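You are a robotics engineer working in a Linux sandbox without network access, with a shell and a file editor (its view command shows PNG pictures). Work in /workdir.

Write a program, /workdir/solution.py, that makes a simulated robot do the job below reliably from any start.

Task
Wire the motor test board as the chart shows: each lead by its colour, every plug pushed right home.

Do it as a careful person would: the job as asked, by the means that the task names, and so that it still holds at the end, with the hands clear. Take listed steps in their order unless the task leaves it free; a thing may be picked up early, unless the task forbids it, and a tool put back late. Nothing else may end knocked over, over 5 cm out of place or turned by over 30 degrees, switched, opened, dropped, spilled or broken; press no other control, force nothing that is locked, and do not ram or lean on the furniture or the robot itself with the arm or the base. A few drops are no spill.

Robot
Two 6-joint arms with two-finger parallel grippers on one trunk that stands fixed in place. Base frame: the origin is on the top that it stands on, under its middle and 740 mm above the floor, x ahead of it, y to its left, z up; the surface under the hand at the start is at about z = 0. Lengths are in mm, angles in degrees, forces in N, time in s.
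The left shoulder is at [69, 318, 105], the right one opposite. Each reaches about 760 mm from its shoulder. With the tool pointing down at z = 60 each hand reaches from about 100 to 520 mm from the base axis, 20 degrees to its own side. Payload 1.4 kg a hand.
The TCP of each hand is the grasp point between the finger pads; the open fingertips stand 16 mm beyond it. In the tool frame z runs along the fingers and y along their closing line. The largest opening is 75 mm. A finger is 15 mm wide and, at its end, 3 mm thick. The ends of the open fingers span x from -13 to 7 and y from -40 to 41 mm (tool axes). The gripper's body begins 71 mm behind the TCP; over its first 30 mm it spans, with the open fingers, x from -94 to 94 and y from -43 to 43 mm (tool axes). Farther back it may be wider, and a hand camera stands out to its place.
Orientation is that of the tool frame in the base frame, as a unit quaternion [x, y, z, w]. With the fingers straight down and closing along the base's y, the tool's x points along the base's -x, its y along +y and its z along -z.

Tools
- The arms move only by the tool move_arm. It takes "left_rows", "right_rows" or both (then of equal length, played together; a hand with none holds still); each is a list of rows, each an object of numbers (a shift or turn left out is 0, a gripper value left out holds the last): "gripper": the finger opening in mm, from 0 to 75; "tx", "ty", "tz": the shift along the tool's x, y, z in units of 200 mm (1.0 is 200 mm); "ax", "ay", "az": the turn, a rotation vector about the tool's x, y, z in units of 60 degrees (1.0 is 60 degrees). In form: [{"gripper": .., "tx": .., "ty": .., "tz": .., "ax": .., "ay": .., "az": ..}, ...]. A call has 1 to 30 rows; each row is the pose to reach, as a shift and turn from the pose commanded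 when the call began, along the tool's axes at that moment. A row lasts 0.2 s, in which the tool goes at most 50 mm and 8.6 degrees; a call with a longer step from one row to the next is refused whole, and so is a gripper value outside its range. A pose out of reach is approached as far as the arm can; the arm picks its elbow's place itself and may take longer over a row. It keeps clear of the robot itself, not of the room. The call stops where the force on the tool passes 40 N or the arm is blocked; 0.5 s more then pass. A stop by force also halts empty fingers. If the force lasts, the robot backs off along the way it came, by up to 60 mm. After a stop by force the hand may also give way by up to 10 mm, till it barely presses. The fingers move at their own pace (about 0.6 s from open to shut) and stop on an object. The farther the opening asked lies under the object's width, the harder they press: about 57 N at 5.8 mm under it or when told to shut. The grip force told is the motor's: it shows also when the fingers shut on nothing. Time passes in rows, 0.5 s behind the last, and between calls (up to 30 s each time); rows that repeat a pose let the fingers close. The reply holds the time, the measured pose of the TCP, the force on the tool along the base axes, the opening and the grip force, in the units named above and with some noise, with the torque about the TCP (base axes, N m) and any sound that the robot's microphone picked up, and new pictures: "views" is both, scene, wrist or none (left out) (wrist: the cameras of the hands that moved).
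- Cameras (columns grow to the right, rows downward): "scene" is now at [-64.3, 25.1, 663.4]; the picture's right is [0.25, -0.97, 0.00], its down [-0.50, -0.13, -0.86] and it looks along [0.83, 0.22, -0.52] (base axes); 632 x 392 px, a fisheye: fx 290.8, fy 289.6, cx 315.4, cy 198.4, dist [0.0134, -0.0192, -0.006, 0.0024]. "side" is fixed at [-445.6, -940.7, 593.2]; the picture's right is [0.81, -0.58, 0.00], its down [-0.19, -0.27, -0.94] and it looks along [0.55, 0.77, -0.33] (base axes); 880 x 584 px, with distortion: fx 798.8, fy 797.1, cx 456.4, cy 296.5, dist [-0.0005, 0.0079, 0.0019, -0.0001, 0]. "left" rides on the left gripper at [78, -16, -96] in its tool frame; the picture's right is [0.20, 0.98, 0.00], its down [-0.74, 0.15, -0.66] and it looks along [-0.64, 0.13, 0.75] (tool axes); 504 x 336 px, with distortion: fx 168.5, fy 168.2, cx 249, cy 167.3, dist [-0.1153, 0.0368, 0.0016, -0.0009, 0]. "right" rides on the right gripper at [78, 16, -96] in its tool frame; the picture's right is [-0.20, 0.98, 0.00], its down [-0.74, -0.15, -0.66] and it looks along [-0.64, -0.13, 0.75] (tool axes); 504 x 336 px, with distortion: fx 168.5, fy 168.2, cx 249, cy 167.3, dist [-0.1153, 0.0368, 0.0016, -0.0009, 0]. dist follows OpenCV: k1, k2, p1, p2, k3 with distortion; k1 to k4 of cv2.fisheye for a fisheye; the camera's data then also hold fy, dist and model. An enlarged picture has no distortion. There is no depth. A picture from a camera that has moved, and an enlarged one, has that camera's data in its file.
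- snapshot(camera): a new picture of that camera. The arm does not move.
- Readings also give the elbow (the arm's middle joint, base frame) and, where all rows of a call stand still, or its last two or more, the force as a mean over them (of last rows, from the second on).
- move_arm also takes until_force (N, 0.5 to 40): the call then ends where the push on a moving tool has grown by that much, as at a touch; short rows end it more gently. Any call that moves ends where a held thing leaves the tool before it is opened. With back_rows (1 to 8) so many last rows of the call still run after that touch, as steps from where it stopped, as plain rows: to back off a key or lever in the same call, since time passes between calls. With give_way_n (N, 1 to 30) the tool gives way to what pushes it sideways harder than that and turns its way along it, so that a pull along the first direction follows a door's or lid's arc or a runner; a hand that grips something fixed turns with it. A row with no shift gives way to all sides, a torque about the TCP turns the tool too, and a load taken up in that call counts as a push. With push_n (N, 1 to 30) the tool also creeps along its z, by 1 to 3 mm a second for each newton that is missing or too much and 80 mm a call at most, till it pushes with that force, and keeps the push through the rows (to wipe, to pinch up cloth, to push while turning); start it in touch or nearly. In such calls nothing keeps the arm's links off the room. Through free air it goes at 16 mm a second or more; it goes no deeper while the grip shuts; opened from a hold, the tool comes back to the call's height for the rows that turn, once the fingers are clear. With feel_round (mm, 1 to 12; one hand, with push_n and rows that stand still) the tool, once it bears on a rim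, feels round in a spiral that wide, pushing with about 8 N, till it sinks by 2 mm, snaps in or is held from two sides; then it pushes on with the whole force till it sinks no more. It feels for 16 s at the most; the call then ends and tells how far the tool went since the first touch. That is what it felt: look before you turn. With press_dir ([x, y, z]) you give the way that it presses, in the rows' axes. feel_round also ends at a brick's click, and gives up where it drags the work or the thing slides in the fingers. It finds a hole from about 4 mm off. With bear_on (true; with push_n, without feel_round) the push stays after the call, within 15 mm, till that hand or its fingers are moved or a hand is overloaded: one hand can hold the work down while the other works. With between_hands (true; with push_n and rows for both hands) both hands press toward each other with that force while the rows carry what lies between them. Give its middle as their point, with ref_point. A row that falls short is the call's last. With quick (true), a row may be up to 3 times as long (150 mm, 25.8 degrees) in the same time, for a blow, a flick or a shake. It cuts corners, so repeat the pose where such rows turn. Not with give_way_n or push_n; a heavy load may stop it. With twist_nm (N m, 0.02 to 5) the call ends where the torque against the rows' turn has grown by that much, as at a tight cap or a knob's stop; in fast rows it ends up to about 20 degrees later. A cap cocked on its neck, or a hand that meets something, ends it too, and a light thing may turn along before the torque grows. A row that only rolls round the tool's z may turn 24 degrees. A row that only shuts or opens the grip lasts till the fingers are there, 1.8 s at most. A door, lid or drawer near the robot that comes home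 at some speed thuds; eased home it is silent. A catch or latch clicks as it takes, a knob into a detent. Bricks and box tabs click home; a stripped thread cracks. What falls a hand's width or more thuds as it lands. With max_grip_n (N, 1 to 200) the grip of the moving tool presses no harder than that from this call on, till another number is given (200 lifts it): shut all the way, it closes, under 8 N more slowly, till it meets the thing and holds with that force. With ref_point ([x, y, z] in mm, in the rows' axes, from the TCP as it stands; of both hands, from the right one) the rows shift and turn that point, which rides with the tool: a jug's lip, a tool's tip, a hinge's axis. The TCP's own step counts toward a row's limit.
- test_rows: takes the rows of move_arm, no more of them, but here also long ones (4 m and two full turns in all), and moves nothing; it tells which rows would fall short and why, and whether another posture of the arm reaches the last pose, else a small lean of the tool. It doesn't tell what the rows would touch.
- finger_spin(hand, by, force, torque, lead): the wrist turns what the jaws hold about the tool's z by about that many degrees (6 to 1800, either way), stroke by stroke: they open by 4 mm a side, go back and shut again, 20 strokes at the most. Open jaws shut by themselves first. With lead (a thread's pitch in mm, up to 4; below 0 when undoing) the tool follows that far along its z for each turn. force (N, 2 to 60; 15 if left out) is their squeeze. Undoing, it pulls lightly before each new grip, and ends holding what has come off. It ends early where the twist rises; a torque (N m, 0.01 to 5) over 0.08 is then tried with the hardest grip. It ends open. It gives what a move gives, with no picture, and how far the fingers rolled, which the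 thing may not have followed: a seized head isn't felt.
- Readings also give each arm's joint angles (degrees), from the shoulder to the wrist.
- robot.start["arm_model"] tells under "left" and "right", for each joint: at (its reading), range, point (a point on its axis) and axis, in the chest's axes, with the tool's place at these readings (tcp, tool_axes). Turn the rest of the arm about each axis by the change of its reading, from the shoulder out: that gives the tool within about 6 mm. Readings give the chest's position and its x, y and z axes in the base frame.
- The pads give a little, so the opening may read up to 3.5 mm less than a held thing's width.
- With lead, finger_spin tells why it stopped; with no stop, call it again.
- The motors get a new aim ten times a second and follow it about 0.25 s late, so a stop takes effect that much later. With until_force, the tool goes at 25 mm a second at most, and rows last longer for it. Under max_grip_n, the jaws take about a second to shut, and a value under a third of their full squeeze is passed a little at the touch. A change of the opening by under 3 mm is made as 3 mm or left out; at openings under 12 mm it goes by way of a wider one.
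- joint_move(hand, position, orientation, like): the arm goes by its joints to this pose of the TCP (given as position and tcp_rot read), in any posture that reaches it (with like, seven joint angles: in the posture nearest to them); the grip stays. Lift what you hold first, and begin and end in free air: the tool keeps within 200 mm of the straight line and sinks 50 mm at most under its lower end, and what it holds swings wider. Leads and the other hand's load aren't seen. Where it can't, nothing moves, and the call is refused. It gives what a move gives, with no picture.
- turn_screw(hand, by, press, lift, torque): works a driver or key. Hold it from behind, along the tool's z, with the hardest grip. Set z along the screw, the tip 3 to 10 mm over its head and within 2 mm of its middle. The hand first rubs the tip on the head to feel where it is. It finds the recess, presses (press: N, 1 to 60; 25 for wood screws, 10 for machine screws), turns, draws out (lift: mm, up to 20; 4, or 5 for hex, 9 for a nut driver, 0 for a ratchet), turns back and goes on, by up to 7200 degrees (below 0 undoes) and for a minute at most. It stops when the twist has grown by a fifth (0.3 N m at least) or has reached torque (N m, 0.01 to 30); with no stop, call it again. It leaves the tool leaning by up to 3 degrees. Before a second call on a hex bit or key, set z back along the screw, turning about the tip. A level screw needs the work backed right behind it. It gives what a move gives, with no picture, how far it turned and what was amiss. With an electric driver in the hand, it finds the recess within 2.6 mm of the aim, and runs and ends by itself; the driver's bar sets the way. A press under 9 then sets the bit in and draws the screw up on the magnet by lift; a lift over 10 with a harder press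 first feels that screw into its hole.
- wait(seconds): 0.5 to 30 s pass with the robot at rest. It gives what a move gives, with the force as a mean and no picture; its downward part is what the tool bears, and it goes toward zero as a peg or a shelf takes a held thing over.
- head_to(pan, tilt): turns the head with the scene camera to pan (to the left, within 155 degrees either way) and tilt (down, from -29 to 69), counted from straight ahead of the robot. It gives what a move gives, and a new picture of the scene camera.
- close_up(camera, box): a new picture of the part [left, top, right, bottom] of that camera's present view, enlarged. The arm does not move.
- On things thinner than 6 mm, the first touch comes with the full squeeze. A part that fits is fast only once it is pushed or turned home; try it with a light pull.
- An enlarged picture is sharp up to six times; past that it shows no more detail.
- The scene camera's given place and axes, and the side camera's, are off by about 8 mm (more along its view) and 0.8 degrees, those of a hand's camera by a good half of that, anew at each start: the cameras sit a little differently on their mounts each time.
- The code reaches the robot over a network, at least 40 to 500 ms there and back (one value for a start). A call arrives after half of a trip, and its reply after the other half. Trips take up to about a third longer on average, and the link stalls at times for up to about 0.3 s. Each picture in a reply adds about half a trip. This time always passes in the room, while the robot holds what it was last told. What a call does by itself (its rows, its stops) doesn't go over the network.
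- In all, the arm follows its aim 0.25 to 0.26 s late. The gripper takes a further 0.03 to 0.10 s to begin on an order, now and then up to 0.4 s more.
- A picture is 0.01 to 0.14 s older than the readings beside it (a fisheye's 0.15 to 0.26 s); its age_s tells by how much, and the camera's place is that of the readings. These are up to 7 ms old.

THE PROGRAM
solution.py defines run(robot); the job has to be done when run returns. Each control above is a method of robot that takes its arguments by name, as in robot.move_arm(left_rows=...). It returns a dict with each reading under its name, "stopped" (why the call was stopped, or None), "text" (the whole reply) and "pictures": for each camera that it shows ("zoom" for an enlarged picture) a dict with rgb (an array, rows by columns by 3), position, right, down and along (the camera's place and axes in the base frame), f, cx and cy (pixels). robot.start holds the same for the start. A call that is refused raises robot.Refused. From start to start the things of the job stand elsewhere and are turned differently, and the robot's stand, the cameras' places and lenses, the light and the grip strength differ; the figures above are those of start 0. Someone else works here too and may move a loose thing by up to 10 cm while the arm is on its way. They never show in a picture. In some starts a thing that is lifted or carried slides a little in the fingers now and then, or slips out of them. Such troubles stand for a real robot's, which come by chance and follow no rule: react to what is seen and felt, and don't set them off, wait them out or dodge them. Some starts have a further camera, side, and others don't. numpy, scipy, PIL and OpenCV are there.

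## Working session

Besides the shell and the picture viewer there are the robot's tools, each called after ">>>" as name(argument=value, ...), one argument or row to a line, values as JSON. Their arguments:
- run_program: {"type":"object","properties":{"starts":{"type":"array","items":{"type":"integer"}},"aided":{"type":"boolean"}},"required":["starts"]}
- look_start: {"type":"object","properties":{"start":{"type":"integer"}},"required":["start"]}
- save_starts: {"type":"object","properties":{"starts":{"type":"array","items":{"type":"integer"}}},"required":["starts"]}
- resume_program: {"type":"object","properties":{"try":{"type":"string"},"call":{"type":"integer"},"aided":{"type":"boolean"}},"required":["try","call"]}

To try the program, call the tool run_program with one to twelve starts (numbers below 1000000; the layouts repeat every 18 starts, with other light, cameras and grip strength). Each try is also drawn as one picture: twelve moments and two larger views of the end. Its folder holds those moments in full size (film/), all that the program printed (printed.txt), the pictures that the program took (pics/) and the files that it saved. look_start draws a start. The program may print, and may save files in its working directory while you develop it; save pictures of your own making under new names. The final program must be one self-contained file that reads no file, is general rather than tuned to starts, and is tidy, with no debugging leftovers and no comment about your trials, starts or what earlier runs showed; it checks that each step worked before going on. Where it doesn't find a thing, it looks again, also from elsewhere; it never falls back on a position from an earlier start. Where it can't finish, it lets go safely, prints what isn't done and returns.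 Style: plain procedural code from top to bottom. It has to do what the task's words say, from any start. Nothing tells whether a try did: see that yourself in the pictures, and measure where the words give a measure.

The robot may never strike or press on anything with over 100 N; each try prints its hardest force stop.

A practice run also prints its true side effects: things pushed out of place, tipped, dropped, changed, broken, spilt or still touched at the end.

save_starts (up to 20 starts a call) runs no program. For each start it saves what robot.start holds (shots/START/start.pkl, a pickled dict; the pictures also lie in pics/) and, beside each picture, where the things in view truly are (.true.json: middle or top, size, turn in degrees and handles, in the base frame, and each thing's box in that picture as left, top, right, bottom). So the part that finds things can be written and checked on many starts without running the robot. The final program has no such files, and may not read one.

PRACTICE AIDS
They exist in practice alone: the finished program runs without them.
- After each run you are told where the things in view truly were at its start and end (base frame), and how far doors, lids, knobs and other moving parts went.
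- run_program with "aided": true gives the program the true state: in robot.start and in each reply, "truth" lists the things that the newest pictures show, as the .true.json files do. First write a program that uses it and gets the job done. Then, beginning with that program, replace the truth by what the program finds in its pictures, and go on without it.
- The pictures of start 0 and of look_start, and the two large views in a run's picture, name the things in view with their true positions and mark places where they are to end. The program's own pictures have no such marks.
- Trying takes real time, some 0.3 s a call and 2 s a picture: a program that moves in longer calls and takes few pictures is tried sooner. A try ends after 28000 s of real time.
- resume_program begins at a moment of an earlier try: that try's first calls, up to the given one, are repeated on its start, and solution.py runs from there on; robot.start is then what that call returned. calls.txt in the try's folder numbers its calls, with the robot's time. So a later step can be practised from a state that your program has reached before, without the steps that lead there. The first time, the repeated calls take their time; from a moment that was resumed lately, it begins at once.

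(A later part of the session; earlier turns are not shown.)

```bash
cd /workdir && sed -n 420,570p src/p5_job.py && cat src/p9_run.py
```

```text
def plug_in(job, hand, held, colour, views, name, azimuth):
    """Set the pin on a socket, and around it if it does not drop in there, and push the plug home."""
    around, drift = level_grid((-4, -4), (4.1, 4.1), 0.5, 0).reshape(-1, 3), np.zeros(3)
    for side, earlier in ((1, views), (-1, []), (1, [])):
        plug, socket = touch_and_look(job, hand, held, colour, earlier, socket_place(job["board"], name), azimuth,
                                      side * (np.sign(azimuth) or 1))
        chances = np.exp(-length(around) ** 2 / 5)
        leans = itertools.cycle(np.sign(HELD_ANGLE + 2 - held_angle(plug)) * np.array([9, -18, 9]))
        for _ in range(5):
            aim = socket + around[((length(around[:, None] - around) < 1.6) @ chances).argmax()]
            slide(job, hand, upright_pose(plug, azimuth, aim - drift + 7 * UP), 12)
            come_down(job, hand, pin_end(plug), aim - drift, 0.7, 8)
            landed = at_height(tool_point(true_pose(job, hand), pin_end(plug)), TOP)
            if sunk(job, hand, plug) > 0.5 and push_home(job, hand, plug, azimuth, landed):
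                return
            off = length(socket + around - landed)
            if sunk(job, hand, plug) > 1.5:  # the pin has found the socket but stands askew in it
                way = turn([0, next(leans), 0]) @ plug[1]
                plug, chances = (pin_end(plug) - PIN_END * way, way), np.exp(-off ** 2 / 3)
            else:
                chances *= ramp(off, 0.5, 2) + 0.1
                drift = np.clip(drift + 0.5 * at_height(landed - aim, 0), -3, 3)
    job["failed pushes"].append((hand, name))
    raise Trouble(f"the plug does not go into socket {name}")


def pull_out(job, hand, name):
    """Take a plug out of its socket again; returns the plug in the tool's frame."""
    socket, azimuth = socket_place(job["board"], name), next(ways_in(job, hand, held_at(PAD, 25), name), None)
    if azimuth is None:
        raise Trouble(f"socket {name} is out of reach")
    held = job["held"] = held_at(PAD - [2, 0, 5], 25)
    position, rotation = pose = upright_pose(held, azimuth, socket - 8.5 * UP)
    travel(job, hand, (position + 14 * UP - 28 * direction(azimuth), rotation), grip=30)
    slide(job, hand, (position + 8 * UP, rotation), 10)
    come_down(job, hand, PAD, tool_point(pose, PAD), 1.3, 0)
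    set_grip(job, hand, 0)
    if not holds_plug(job, hand):
        raise Trouble(f"the fingers did not close on the plug in socket {name}")
    if not draw_out(job, hand, held):
        let_go(job, hand)
        raise Trouble(f"the plug does not come out of socket {name}")
    del job["seated"][name]
    job["failed pushes"].clear()
    return held


# ---------------------------------------------------------------- laying plugs down

def flat_room(job, plug, step=1):
    """How much empty ground, level within a step, lies all round a plug, up to 50 mm."""
    radii = np.arange(5, 55, 5)
    points = plug[0] + radii[:, None, None] * at_height(circle(16), 0)
    level = np.abs(ground(job, points) + BODY_RADIUS - plug[0][2]) < step
    return 5 * np.cumprod((level & (room_around(job, points + 30 * UP) > 14)).all(1)).sum()


def lying_at(job, place, azimuth):
    return at_height(place, ground(job, place) + BODY_RADIUS), direction(azimuth)


def handiness(job, hand, plug):
    """A quick guess at the cost of a hand's grasp on a plug that comes to lie about like this."""
    for tilt in (-25, -15, -5, 5):
        poses = [backed_off(grasp_pose(job, plug, tilt, 0, twist), 45) for twist in (-12, 12)]
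        if all(slack(job, hand, pose) > 4 for pose in poses) and clear(job, hand, grasp_pose(job, plug, tilt), 22, 25):
            return tilt + 25
    return 200


def resting_places(job, colour):
    """The ways for a lead's loose plug to lie, each with a cost for how much that strains the cable."""
    tethers = [socket_place(job["board"], name) for name in filled_sockets(job, colour)]
    if not tethers:
        beside = [(x, y, 0) for x in range(-100, 101, 50) for y in (-232, 232, -270, 270, -320, 320)]
        return [(lying_at(job, place, azimuth), 0)
                for place in from_board(job["board"], beside + [(-190, 0, 0)]) for azimuth in range(0, 360, 30)]
    shapes = [(distance, 0) for distance in range(135, 196, 15)] + [(145, bend) for bend in (45, -45, 85, -85)]
    spots = [(lying_at(job, tethers[0] + distance * direction(azimuth), azimuth + bend),
              abs(bend) + 0.3 * abs(distance - 165)) for distance, bend in shapes for azimuth in range(0, 360, 8)]
    return [(spot, strain) for spot, strain in spots
            if spot[0][0] > 130 and spot[0][2] < TOP and flat_room(job, spot) >= 20]


def hanging_pose(job, hand, place, height):
    """A pose of the tool at that height from which the lead's other plug hangs over a place."""
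    outward = at_height(place - ARM_BASE[hand], 0)
    reach = max(length(outward) - HANG_OUT, NEAREST)
    rotation = tool_rotation(heading(outward), 30 + 28 * ramp(reach, 390, 540))
    position = at_height(ARM_BASE[hand], 0) + reach * unit(outward)
    return true_pose(job, hand, raised(job, hand, (position, rotation), height))


def trail(job, hand, colour, socket, next_hands):
    """The direction from a socket in which a lead's loose plug is easy to take, wherever it comes to rest."""
    def cost(azimuth):
        spots = [lying_at(job, socket + distance * direction(azimuth), azimuth) for distance in (120, 150, 180, 215)]
        cramped = reach_of(hand, spots[-1][0]) < NEAREST + 15
        awkward = min(sum(handiness(job, each, spot) for spot in spots[:3]) for each in next_hands or HANDS)
        roomy = sum((spot[0][2] < TOP) * np.sqrt(flat_room(job, spot, 13)) for spot in spots)
        tangled = sum(among_leads(job, colour, spot[0]) for spot in spots)
        near_heap = sum(heap_height(job, spot[0] + at_height(70 * circle(16), 0)).any() for spot in spots)
        tried = sum(length(spots[1][0] - place) < 50 for place in job["trails"].get(colour, []))
        doubled_back = max(-direction(azimuth) @ unit(at_height(socket - ARM_BASE[hand], 0)), 0)
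        return 300 * cramped + awkward - 20 * roomy + 150 * tangled + 35 * near_heap + 250 * tried + 200 * doubled_back

    return direction(min(range(0, 360, 6), key=cost))


def lay_other_plug(job, hand, colour, sockets):
    """Lift the whole lead, set its hanging plug down and trail it toward the first socket."""
    socket = socket_place(job["board"], sockets[0])
    way = trail(job, hand, colour, socket, takers(job, sockets[1]))
    job["trails"].setdefault(colour, []).append(socket + 150 * way)
    job["last seen"][colour] = [socket + 150 * way]
    travel(job, hand, hanging_pose(job, hand, socket + 225 * way, CARRY_HEIGHT), CARRY_HEIGHT, HANG_DOWN)
    if not holds_plug(job, hand):
        raise Trouble("the plug has slipped out of the fingers")
    move(job, hand, [hanging_pose(job, hand, socket + distance * way, HANG_DOWN - down)
                     for distance, down in ((225, -50), (225, 0), (195, 35), (155, 75), (110, 110))], step=22)


def put_down(job, hand, held, colour, taker):
    """Lay the held plug down where the taker can get a good grasp on it, and not as it has lain before."""
    def cost(spot, strain):
        tried = sum(other == colour and length(spot[0] - middle) < 40 and spot[1] @ way > 0.8
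                    for other, (middle, way) in job["put down"])
        return (handiness(job, taker, spot) - 2 * flat_room(job, spot) + 150 * among_leads(job, colour, spot[0])
                + 0.05 * length(spot[0] - here) + 45 * tried + strain)

    forward, here = np.sign(held[1][0]), true_pose(job, hand)[0]
    tilt = np.clip(held_angle(held) - 90 * forward, -25, 35)
    for spot, _ in sorted(resting_places(job, colour), key=lambda place: cost(*place)):
        for lean in (0, 12, -12, 24):
            position, rotation = grasp_pose(job, spot, tilt + lean, 0, 90 - 90 * forward)
            lowest = tool_point((position, rotation), pin_end(held))[2]
            pose = (position + max(3, spot[0][2] - lowest) * UP, rotation)
            if can_stand(job, hand, pose, 26):
                travel(job, hand, pose)
                let_go(job, hand)
                job["last seen"][colour] = [spot[0]]
                job["put down"].append((colour, spot))
                return
    raise Trouble("there is nowhere to put the plug down")



# ---------------------------------------------------------------- the job

def empty_sockets(job, colour):
    """The sockets that a lead has yet to go into, the outer one first."""
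    return sorted(set(job["wiring"][colour]) - set(job["seated"]), key=lambda name: -length(SOCKETS[name]))


def filled_sockets(job, colour):
    return [name for name in job["wiring"][colour] if name in job["seated"]]


def plausible(job, colour, found):
    """Those finds that are within their lead's reach and have not turned out to be something else."""
    tethers = [socket_place(job["board"], name) for name in filled_sockets(job, colour)]
    return [(plug, quality) for plug, quality in found
            if all(length(plug[0] - other) > 12 for other in job["mistaken"])
            and all(length(plug[0] - tether) < 280 for tether in tethers)]


def among_leads(job, colour, place):
    """Whether a place is under or right beside the arch of another lead, which the fingers might catch."""
    arches = [[socket_place(job["board"], name) for name in filled_sockets(job, other)]
              for other in job["wiring"] if other != colour]
    return any(length((np.linspace(ends[0], ends[-1], 9) - place)[:, :2]).min() < 60 for ends in arches if ends)


def look_for(job, colour, place, size):
    """The loose plugs of a colour that the head sees round a place, each with how clear it is."""
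    place = at_height(place, 0)
    found = plausible(job, colour, find_plugs(job, look_from_head(job, place, size), colour, place, size + 30))
    if size <= 150:
        return found
    closer = []
    for (middle, _), _ in found[:3]:
        if all(quality < 0.65 for _, quality in closer):
            closer += look_for(job, colour, middle, 150)
    return closer


def locate(job, colour):
    """The loose plugs of a colour; the head looks where they last were, then all over, round the arms."""
    x, y, _ = job["board"]
    tethers = [socket_place(job["board"], name) for name in filled_sockets(job, colour)]
    wide = tethers or [(450, y + 440), (220, y + 450), (480, y - 420), (x, y), (200, y - 420)]
    looks = [(place, 150, stance) for place in job["last seen"].get(colour, []) for stance in STANCES]
    looks += [(place, 330, stance) for stance in STANCES[:3 - len(tethers)] for place in wide]
    found, done = [], []
    for place, size, stance in looks:
        if any(place is other for other in done):
            continue
        hand = "left" if place[1] > 0 else "right"
        park(job, other_hand(hand))
        park(job, hand, stance)
        found = distinct_plugs(found + look_for(job, colour, place, size), 0)
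        if size <= 150 and in_sight(job, {"place": job["eye"]}, ball(at_height(place, 0), 50)).all():
            done.append(place)
        elif size <= 150 and stance != STANCES[-1] and all(length(plug[0] - place) > 50 for plug, _ in found):
            continue
        enough = 0.52 if size <= 150 else 0 if place is wide[-1] else 0.65
        if any(quality > enough for _, quality in found):
            job["last seen"][colour] = [found[0][0][0]]
            return [plug for plug, quality in found[:2 - len(tethers)] if quality > 0.65 * found[0][1]]
    job["mistaken"].clear()
    return []


def search_by_hand(job, colour):
    """The loose plugs of a colour that a hand's camera shows from above where they last were."""
    for place in job["last seen"].get(colour, []):
        place = at_height(place, 20)
        hand = min(HANDS, key=lambda each: reach_of(each, place))

        def outlook(pose):
            shown = in_picture(hand_camera(job, hand, pose), place + at_height(110 * circle(8), 0), 20).sum()
            return 20 * clear(job, hand, pose, 40, 25) + shown - length(pose[0] - place) / 60

        azimuths = heading(place - ARM_BASE[hand]) + np.array([0, 40, -40, 80, -80])
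        below = [(place - back * direction(azimuth), tool_rotation(azimuth, 0))
                 for azimuth in azimuths for back in (30, 70, 110, 150)]
        poses = [true_pose(job, hand, raised(job, hand, pose, 175)) for pose in below]
        park(job, other_hand(hand))
        found = plausible(job, colour, look_closely(job, hand, colour, max(poses, key=outlook), place, 170))
        if found and found[0][1] > 0.42:
            return [plug for plug, quality in found[:2] if quality > 0.8 * found[0][1]]
    return []


def take_turn(job, hand):
    park(job, other_hand(hand))
    job["busy"] = hand


def draw_from_heap(job, colour, plugs):
    """Draw a little at a lead that runs into a cloth right behind a plug, to see that the cloth stays behind.

    Returns whether there was such a plug.
    """
    def covered(plug):
        return (heap_height(job, plug[0] + np.arange(25, -76, -5)[:, None] * unit(at_height(plug[1], 0))) > 0).sum()

    suspects = [plug for plug in plugs if 0 < covered(plug) <= 11]
    if not suspects:
        return False
    plug = max(suspects, key=covered)
    hand, before = min(HANDS, key=lambda each: plan_grasp(job, each, plug)[0]), covered(plug)
    take_turn(job, hand)
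    held = pick(job, hand, colour, plug)
    rotation = true_pose(job, hand)[1]
    for shift in (75 * UP, 45 * unit(at_height(plug[1], 0)) + 8 * UP):
        slide(job, hand, (plug[0] + shift - rotation @ held[0], rotation), 15)
    let_go(job, hand)
    park(job, hand)
    find_heaps(job)
    if covered(plug) > before + 4:
        job["caught"].add(colour)
        raise Trouble("it is caught in a cloth and would drag it out of place")
    job["last seen"][colour] = [plug[0]]
    return True


def take_plug(job, colour):
    """Get a plug of a lead into a hand: a loose one or, to lay the lead afresh, the one that is plugged in."""
    def cost(hand, plug):
        detour = 0 if hand in able[0] else 110 if hand in able[-1] else 200
        return plan_grasp(job, hand, plug)[0] + 400 * among_leads(job, colour, plug[0]), detour

    able, filled = [takers(job, name) for name in empty_sockets(job, colour)], filled_sockets(job, colour)
    searches = (search_by_hand, locate) if job["tries"] == 3 else (locate, search_by_hand)
    limit = 400 if filled and job["tries"] % 4 else np.inf
    choices = []
    for search in () if filled and job["tries"] % 5 == 0 else searches:
        plugs = search(job, colour)
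        for _ in range(2):
            if not filled and draw_from_heap(job, colour, plugs):
                plugs = search(job, colour)
        choices = [(cost(hand, plug), hand, plug) for plug in plugs for hand in HANDS]
        choices = [choice for choice in choices if choice[0][0] < limit]
        if choices:
            break
    job["setbacks"] += not choices
    if choices:
        _, hand, plug = min(choices, key=lambda choice: sum(choice[0]))
    elif filled and takers(job, filled[0]):
        hand = takers(job, filled[0])[0]
    else:
        raise Trouble("no loose plug is in sight and within reach")
    take_turn(job, hand)
    return hand, pick(job, hand, colour, plug) if choices else pull_out(job, hand, filled[0])


def next_plug(job, colour):
    """Put a plug into one of its lead's empty sockets, or else move it to where that can be done."""
    hand, held = take_plug(job, colour)
    sockets = sorted(empty_sockets(job, colour), key=lambda name: hand not in takers(job, name))
    hands = takers(job, sockets[0]) or [hand]
    wall = find_wall(job, hand, held, socket_place(job["board"], sockets[0]))
    if not (hand in hands and wall and firmly_held(job, hand, held)):
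        put_down(job, hand, held, colour, hand if hand in hands else hands[0])
        return
    if len(sockets) == 2:
        lay_other_plug(job, hand, colour, sockets)
    held, views, azimuth = stand_up(job, hand, held, colour, sockets[0])
    plug_in(job, hand, held, colour, views, sockets[0], azimuth)
    job["seated"][sockets[0]] = colour
    job["tries"] = 0
    let_go(job, hand)


def free_hand(job, colour):
    """After a mishap, put down whatever the busy hand holds and draw it off."""
    hand = job["busy"]
    job["last seen"][colour] = [true_pose(job, hand)[0], *job["last seen"].get(colour, [])[:1]]
    with contextlib.suppress(Trouble):
        if holds_lead(job, hand, 13.5):
            set_grip(job, hand, 0, 15)
            put_down(job, hand, job["held"], colour, hand)
            return
    with contextlib.suppress(Trouble):
        let_go(job, hand)


def wire(job, colour):
    """Plug in both ends of a lead, trying again after each mishap."""
    job["tries"] = job["setbacks"] = 0
    for _ in range(20):
        try:
            if colour in job["caught"] or job["setbacks"] == 5 or not empty_sockets(job, colour):
                return
            inspect(job)
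            job["tries"] += 1
            next_plug(job, colour)
        except Trouble as trouble:
            print(f"{colour} lead: {trouble}")
            free_hand(job, colour)


def new_job(robot):
    job = {"robot": robot, "reply": robot.start, "whole": robot.start["pictures"],
           "wiring": {}, "chart": None, "walls": [], "heaps": np.zeros((200, 400)),
           "seated": {}, "snapped": 0, "home depth": HOME_DEPTH, "seated looks": {}, "last seen": {}, "caught": set(),
           "trails": {}, "put down": [], "mistaken": [], "failed grasps": [], "failed pushes": [],
           "busy": "left", "held": held_at(PAD, HELD_ANGLE), "tether": None}
    job["eye"] = as_view(job["whole"]["scene"])["place"]
    job["command"] = {hand: read_joints(job, hand) for hand in HANDS}
    job["camera"] = {hand: in_frame(as_view(job["whole"][hand]), read_pose(job, hand)) for hand in HANDS}
    return job


def prepare(job):
    """Find the board, read the chart and calibrate; returns whether all that worked."""
    cameras = ("scene",) + HANDS
    job.update(offset=dict.fromkeys(HANDS, np.zeros(6)), shift=dict.fromkeys(HANDS, np.zeros(3)),
               mount=dict.fromkeys(cameras, np.zeros(6)), balance={camera: np.ones(3) for camera in cameras})
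    try:
        find_board(job)
        for hand in HANDS:
            park(job, hand)
            anchor(job, hand)
        survey(job)
        calibrate(job)
        survey(job)
        remember_board(job)
    except Trouble as trouble:
        print(f"Getting ready: {trouble}")
        return False
    return True


def lead_order(job):
    """Far sockets before near ones, and inner before outer."""
    first = {colour: SOCKETS[names[0]] for colour, names in job["wiring"].items()}
    return sorted(first, key=lambda colour: (-first[colour][0], abs(first[colour][1])))


def run(robot):
    job = new_job(robot)
    if not any(prepare(job) for _ in range(3)):
        print("Not done: no lead is plugged in.")
        return
    for _ in range(3):
        for colour in lead_order(job):
            wire(job, colour)
        with contextlib.suppress(Trouble):
            inspect(job)
        missing = [f"{colour} into {name}" for colour in job["wiring"] for name in empty_sockets(job, colour)]
        if not missing:
            print("The board is wired as the chart shows.")
            return
    print("Not done: " + ", ".join(missing) + ".")
```

```bash
cd /workdir && cat src/p3_cam.py
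```

```text
# ---------------------------------------------------------------- cameras

def as_view(picture):
    """A picture with its pinhole model: place, axes (as columns) and lens matrix."""
    return {"rgb": picture["rgb"], "place": np.array(picture["position"], float),
            "axes": np.array([picture["right"], picture["down"], picture["along"]], float).T,
            "lens": np.array([[picture["f"], 0, picture["cx"]],
                              [0, picture.get("fy", picture["f"]), picture["cy"]], [0, 0, 1.0]])}


def to_pixel(view, points):
    seen = (np.asarray(points, float) - view["place"]) @ (view["axes"] @ view["lens"].T)
    return seen[..., :2] / np.maximum(seen[..., 2:], 1e-3)


def sight(view, pixels):
    return unit(at_height(pixels, 1) @ np.linalg.inv(view["axes"] @ view["lens"].T))


def on_level(view, pixels, z):
    rays = sight(view, pixels)
    return view["place"] + rays * (z - view["place"][2]) / np.minimum(rays[..., 2:], -1e-3)


def in_picture(view, points, border=0):
    pixels = to_pixel(view, points)
    return ((pixels >= border) & (pixels < np.array(view["rgb"].shape[1::-1]) - border)).all(-1)


def sample(image, pixels):
    """Interpolated image values at any array of pixels."""
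    count = pixels.size // 2
    grid = np.zeros((count // 1024 + 1, 1024, 2), np.float32)
    grid.reshape(-1, 2)[:count] = np.clip(pixels.reshape(-1, 2), -9, 9999)
    values = cv2.remap(image, grid, None, cv2.INTER_LINEAR, borderMode=cv2.BORDER_REPLICATE)
    return values.reshape(grid.size // 2, -1)[:count].reshape(pixels.shape[:-1] + image.shape[2:])


def level_grid(low, high, step, z):
    xs, ys = np.arange(low[0], high[0], step), np.arange(low[1], high[1], step)
    return at_height(np.stack(np.meshgrid(xs, ys, indexing="ij"), -1), z)


def remounted(view, error):
    """The view of a camera that sits off its given place by a shift and a turn in its own axes."""
    return dict(view, place=view["place"] + view["axes"] @ error[:3], axes=view["axes"] @ turn(error[3:]))


def in_frame(view, pose):
    return dict(view, place=(view["place"] - pose[0]) @ pose[1], axes=pose[1].T @ view["axes"])


def out_of_frame(view, pose):
    return dict(view, place=pose[0] + pose[1] @ view["place"], axes=pose[1] @ view["axes"])


def close_up(job, camera, rays):
    """An enlarged picture that takes in the rays (in the camera's axes)."""
    whole = job["whole"][camera]
    size = np.array(whole["rgb"].shape[1::-1], float)
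    rays = unit(rays)
    rays[:, 2] = np.maximum(rays[:, 2], 0.4)
    lens = (np.zeros(3), np.zeros(3), as_view(whole)["lens"], np.array(whole["dist"], float))
    project = cv2.fisheye.projectPoints if whole.get("model") == "fisheye" else cv2.projectPoints
    pixels = project(rays[None], *lens)[0].reshape(-1, 2)
    shape = np.ones(2) if camera == "scene" else size / size[0]
    half = shape * np.clip((np.ptp(pixels, axis=0) / shape).max(), size[0] / 6, (size / shape).min()) / 2
    middle = np.clip((pixels.min(0) + pixels.max(0)) / 2, half, size - half)
    box = np.round(np.r_[middle - half, middle + half]).astype(int).tolist()
    view = as_view(call(job, "close_up", camera=camera, box=box)["pictures"]["zoom"])
    view["rgb"] = (view["rgb"] * job["balance"][camera]).astype(np.float32)
    return remounted(view, job["mount"][camera])


def ball(middle, radius):
    return middle + radius * np.vstack([np.eye(3), -np.eye(3)])


def look_from_head(job, target, radius):
    """Turn the head to a place and take an enlarged picture of its surroundings."""
    way = target - job["eye"]
    tilt = np.degrees(np.arctan2(-way[2], length(way[:2])))
    reply = call(job, "head_to", pan=float(heading(way)), tilt=float(min(tilt, 68)))
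    whole = remounted(as_view(reply["pictures"]["scene"]), job["mount"]["scene"])
    middle = (target - whole["place"]) @ whole["axes"]
    return close_up(job, "scene", ball(middle, radius))


def hand_camera(job, hand, pose):
    """The hand's camera, without a new picture, if the tool stood at a pose."""
    return out_of_frame(remounted(job["camera"][hand], job["mount"][hand]), pose)


def look_from_hand(job, hand, points):
    """An enlarged picture from a hand's camera that takes in the points."""
    pose = true_pose(job, hand)
    camera = hand_camera(job, hand, pose)
    view = close_up(job, hand, (points - camera["place"]) @ camera["axes"])
    return dict(view, place=camera["place"], axes=camera["axes"])


# ---------------------------------------------------------------- sockets

def find_discs(view, low, high):
    """Places at the sockets' height that look like a small disc on a plain ground."""
    step = 0.8
    grid = level_grid(low, high, step, TOP)
    image = cv2.GaussianBlur(sample(np.log(view["rgb"] + 12), to_pixel(view, grid)), (0, 0), 0.5)

    def shifted(way):
        return cv2.warpAffine(image, np.c_[np.eye(2), -way / step], image.shape[1::-1])

    def gap(first, second):
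        return cv2.transform(cv2.absdiff(first, second), np.ones((1, 3)) / 3)

    contrast, uneven, last = np.inf, 0, shifted(5 * circle(12)[-1])
    for way in circle(12):
        outside = shifted(5 * way)
        contrast = np.minimum(contrast, np.maximum(gap(outside, shifted(1.8 * way)), gap(outside, shifted(2.9 * way))))
        uneven, last = uneven + gap(outside, last) / 12, outside
    score = (contrast - uneven) * in_picture(view, grid, 4)
    peaks = (score == ndimage.maximum_filter(score, 11)) & (score > 0.04)
    return grid[peaks][np.argsort(-score[peaks])[:40]]


def disc_middle(view, guess):
    """The middle of a socket's rim near a guess, or None if no such rim shows."""
    image = cv2.GaussianBlur(view["rgb"], (0, 0), 0.6)
    ways, radii = at_height(circle(32), 0), np.arange(1.5, 5.6, 0.1)
    middle = guess
    for _ in range(3):
        rings = sample(image, to_pixel(view, middle + radii[:, None, None] * ways))
        gap = np.abs(rings - np.median(rings[-8:], 0)).mean(-1)
        rim = radii[::-1][np.argmax(gap[::-1] > 0.35 * gap[:-10].max(0), 0)]
        fit = least_squares(lambda c: rim - c[2] - ways[:, :2] @ c[:2], [0, 0, np.median(rim)],
                            loss="cauchy", f_scale=0.15)
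        middle = middle + at_height(fit.x, 0)
    return middle if 2.8 < fit.x[2] < 4.7 and np.mean(np.abs(fit.fun) < 0.3) > 0.7 else None


def socket_near(view, guess):
    """The middle of a socket, even a half hidden one, near a guess in a close picture; and how clear it is."""
    image = cv2.GaussianBlur(np.log(view["rgb"] + 15), (0, 0), 0.9)
    ways = at_height(circle(24), 0)

    def score(shifts):
        rings = at_height(shifts, 0)[:, None, None] + np.array([2.8, 3.6, 4.4])[:, None, None] * ways
        hole, rim, block = np.moveaxis(sample(image, to_pixel(view, guess + rings)), 1, 0)
        steps = np.array([length(hole - rim), length(rim - block)])
        return np.sqrt((steps / (steps + 0.4)).prod(0)).mean(1) - 0.001 * length(shifts) ** 2

    grid = level_grid((-9, -9), (9, 9), 0.3, 0).reshape(-1, 3)[:, :2]
    shift, clearness = best_of(score, grid[score(grid).argmax()], [0.15, 0.15], 3, 50)
    return guess + at_height(shift, 0), clearness


def match_pattern(discs, near=None):
    """How many discs the socket pattern explains at best, the board's pose then, and where it puts the sockets."""
    seen, model = discs[:, :2] @ [1, 1j], PATTERN @ [1, 1j]
    i, j = np.nonzero(~np.eye(len(seen), dtype=bool))
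    best = (0, None, None)
    for a, b in itertools.combinations(range(len(model)), 2):
        spin = (seen[i] - seen[j]) / (model[a] - model[b])
        shift = seen[i] - spin * model[a]
        likely = (np.abs(np.abs(spin) - 1) < 0.15) & (np.abs(np.angle(spin, deg=True)) < 60)
        if near is not None:
            likely &= (np.abs(shift - near[:2] @ [1, 1j]) < 60) & (np.abs(np.angle(spin, deg=True) - near[2]) < 14)
        if likely.any():
            spin, shift = spin[likely], shift[likely]
            placed = spin[:, None] * model + shift[:, None]
            fits = np.maximum(0, 1 - (np.abs(placed[..., None] - seen).min(2) / 5) ** 2).sum(1)
            k = fits.argmax()
            if fits[k] > best[0]:
                best = (fits[k], np.array([shift[k].real, shift[k].imag, np.angle(spin[k], deg=True)]),
                        at_height(np.c_[placed[k].real, placed[k].imag], TOP))
    return best


def find_sockets(view, near):
    """The pixel of each socket that a roughly known camera shows of a roughly known board."""
    pixels = to_pixel(view, find_discs(view, near[:2] - [170, 210], near[:2] + [220, 210]))
    trials = []
    for pitch, roll in itertools.product((0, -4, 4), repeat=2):
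        leaning = dict(view, axes=turn([roll, pitch, 0]) @ view["axes"])
        middle = at_height(near, TOP)
        leaning["place"] = view["place"] + middle - on_level(leaning, to_pixel(view, middle), TOP)
        trials.append((*match_pattern(on_level(leaning, pixels, TOP), near), leaning))
    fit, _, places, leaning = max(trials, key=lambda trial: trial[0])
    found, discs = {}, on_level(leaning, pixels, TOP)
    for name, place in zip(SOCKETS, places if fit > 4.5 else []):
        misses = length(discs - place)
        middle = disc_middle(leaning, discs[misses.argmin()]) if misses.min() < 7 else None
        if middle is not None:
            found[name] = to_pixel(leaning, middle)
    return found


def find_board(job):
    """Set the board's rough pose from the head's pictures."""
    for target in ([350, 80, 0], [350, 350, 0], [350, -250, 0], [550, 80, 0]):
        target = np.array(target, float)
        view = look_from_head(job, target, 380)
        fit, board, _ = match_pattern(find_discs(view, target - [260, 400, 0], target + [260, 400, 0]))
        if fit > 7:
            job["board"] = board
            job["balance"]["scene"] *= white_balance([(view, find_sockets(view, board), None)])
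            return
    raise Trouble("the board is not in sight")


# ---------------------------------------------------------------- calibration

def fingertips(gap):
    """The points of the fingertips, in the tool's frame, that stand out most in its camera's picture."""
    return np.array([[6.3, side * (gap / 2 + 1.7), 15.5] for side in (-1, 1)])


def tip_pixels(view, gap):
    """Where the two dark, narrow fingertips end in a picture."""
    light = cv2.GaussianBlur(np.log(view["rgb"][..., 1] + 15), (0, 0), 0.7)
    across, ahead = np.meshgrid(np.arange(-22, 22, 0.1), np.arange(-22, 22, 0.1))
    places, patches, scores = [], [], []
    for tip in fingertips(gap):
        forward = unit(np.cross([0, 1, 0], tip - view["place"]))
        places.append(tip + across[..., None] * [0, 1, 0] + ahead[..., None] * forward * np.sign(forward[2]))
        patches.append(sample(light, to_pixel(view, places[-1])))
        inside, outside = ([np.roll(patches[-1], (-on, -aside), (0, 1)) for aside, on in probes] for probes in (
            ((0, -8), (0, -20), (0, -35)), ((0, 10), (-25, 5), (25, 5), (-42, -15), (42, -15))))
        scores.append(np.sort(outside, 0)[:2].mean(0) - np.max(inside, 0))
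    # A camera that sits off its place shifts both tips alike.
    both = sum(ndimage.maximum_filter(score, 31) for score in scores) * (np.hypot(across, ahead) < 18)
    common = np.hypot(across - across.flat[both.argmax()], ahead - ahead.flat[both.argmax()]) < 3
    pixels = []
    for place, patch, score in zip(places, patches, scores):
        row, column = np.unravel_index((score * common).argmax(), score.shape)
        row += np.diff(patch[row - 12:row + 13, column]).argmax() - 12
        steps = np.diff(patch[row - 6, column - 32:column + 33])
        pixels.append(to_pixel(view, place[row, column + (steps[:32].argmin() + steps[32:].argmax() - 31) // 2]))
    return np.array(pixels)


def find_fingertips(job, hand):
    """Show the fingers against the bright driver block: (view in the tool's frame, opening, pixels of the tips)."""
    middle = from_board(job["board"], [17, 0, TOP])
    azimuth, views = heading(middle - ARM_BASE[hand]), []
    poses = [(middle + 36 * UP - (12 + tilt) * direction(azimuth), tool_rotation(azimuth, tilt))
             for tilt in (0, 10, 20, 30, 38)]
    position, rotation = next((pose for pose in poses if slack(job, hand, pose) > 4), poses[-1])
    travel(job, hand, (position + 15 * UP, rotation), 100, grip=50)
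    for aside in (-7, 7):
        slide(job, hand, (position + aside * direction(azimuth + 60), rotation))
        pose = true_pose(job, hand)
        views.append(in_frame(look_from_hand(job, hand, pose[0] + fingertips(105) @ pose[1].T), pose))
    view = dict(views[0], rgb=np.maximum(views[0]["rgb"], views[1]["rgb"]))
    return view, opening(job, hand), tip_pixels(view, opening(job, hand))


def calibration_poses(job, hand, count):
    """Poses with a good view of the sockets, as unlike each other as can be."""
    sockets = from_board(job["board"], at_height(PATTERN, TOP))
    poses = []
    for aside, least in ((0, 8), (50, 8), (100, 7), (150, 7)):
        target = from_board(job["board"], [35, -MIRROR[hand] * aside, 0])
        for azimuth, tilt, z, back in itertools.product(range(-150, 151, 15), (0, 15, 30, 42), (110, 170),
                                                        (20, 70, 120, 170)):
            pose = (target + z * UP - back * direction(azimuth), tool_rotation(azimuth, tilt))
            rays = unit(sockets - hand_camera(job, hand, pose)["place"])
            x, y, z = (rays @ pose[1]).T
            seen = (rays[:, 2] < -0.5) & (x < 0) & (-x < 0.65 * z) & (np.abs(y) < z)
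            if seen.sum() >= least and slack(job, hand, pose) > 3 and clear(job, hand, pose, 75, 25):
                poses.append(pose)
        if len(poses) >= 4 * count:
            break
    if not poses:
        return []
    angles = np.array([joints_of(hand, pose) for pose in poses]) * [1, 1, 1, 1, 1.5, 0.6]
    chosen = [int(length(angles - angles.mean(0)).argmax())]
    while len(chosen) < min(count, len(poses)):
        chosen.append(int(length(angles[:, None] - angles[chosen]).min(1).argmax()))
    return [poses[k] for k in sorted(chosen, key=lambda k: angles[k, 5])]


def white_balance(sightings):
    """Channel gains that give the driver block its known green around its sockets."""
    colours = [np.median(sample(view["rgb"], to_pixel(view, on_level(view, found[name], TOP)
                                                      + at_height(7 * circle(16), 0))), 0)
               for view, found, _ in sightings for name in found if name in ("1", "2", "3", "4", "POWER")]
    gains = DRIVER_GREEN / np.median(unit(colours), 0)
    return gains / gains.mean()


def solve_calibration(job, sightings, tips):
    """Fit the board's pose, the cameras' mounts and the joints' offsets to all that was seen."""
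    spread = np.r_[30, 30, 4, [8] * 3, [0.7] * 3, ([4] * 3 + [0.45] * 3) * 2,
                   [0.5, 0.8, 1.2, 2.5, 2.5, 2.5] * 2, [10, 10, 5] * 2]
    rough = job["board"]

    def misfit(guess):
        values = guess * spread
        job["board"] = rough + values[:3]
        job["mount"] = dict(zip(("scene",) + HANDS, values[3:21].reshape(3, 6)))
        job["offset"] = dict(zip(HANDS, values[21:33].reshape(2, 6)))
        job["shift"] = dict(zip(HANDS, values[33:].reshape(2, 3)))
        errors = [guess]
        for camera, seen in sightings.items():
            for view, found, joints in seen:
                if camera == "scene":
                    model = remounted(view, job["mount"][camera])
                else:
                    model = dict(hand_camera(job, camera, true_pose(job, camera, joints)), lens=view["lens"])
                places = from_board(job["board"], at_height([SOCKETS[name] for name in found], TOP))
                angles = (to_pixel(model, places) - list(found.values())) / view["lens"][0, 0]
                errors.append(angles.ravel() / (0.0005 if camera == "scene" else 0.004))
        for hand, (view, gap, pixels) in tips.items():
            angles = (to_pixel(remounted(view, job["mount"][hand]), fingertips(gap)) - pixels) / view["lens"][0, 0]
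            errors.append(angles.ravel() / 0.001)
        return np.concatenate(errors)

    fit = least_squares(misfit, np.zeros(len(spread)), loss="soft_l1", f_scale=2.5)
    return np.sqrt(np.mean(misfit(fit.x) ** 2))


def calibrate(job):
    """Look at the sockets with every camera and learn how the readings differ from the truth."""
    view = look_from_head(job, from_board(job["board"], [20, 0, TOP]), 190)
    sightings = {"scene": [(view, find_sockets(view, job["board"]), None)]}
    tips = {}
    for hand in HANDS:
        sightings[hand] = []
        for pose in calibration_poses(job, hand, 6):
            travel(job, hand, pose, grip=75)
            settle(job, hand)
            view = look_from_hand(job, hand, from_board(job["board"], at_height(PATTERN * 1.15, TOP)))
            found = find_sockets(view, job["board"])
            if len(found) >= 5:
                sightings[hand].append((view, found, read_joints(job, hand)))
        if len(sightings[hand]) < 2:
            raise Trouble(f"the {hand} hand's camera does not show the sockets")
        job["balance"][hand] *= white_balance(sightings[hand])
        tips[hand] = find_fingertips(job, hand)
        park(job, hand)
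    if solve_calibration(job, sightings, tips) > 1.5:
        solve_calibration(job, sightings, {})
        raise Trouble("the cameras do not agree on where the board is")
```

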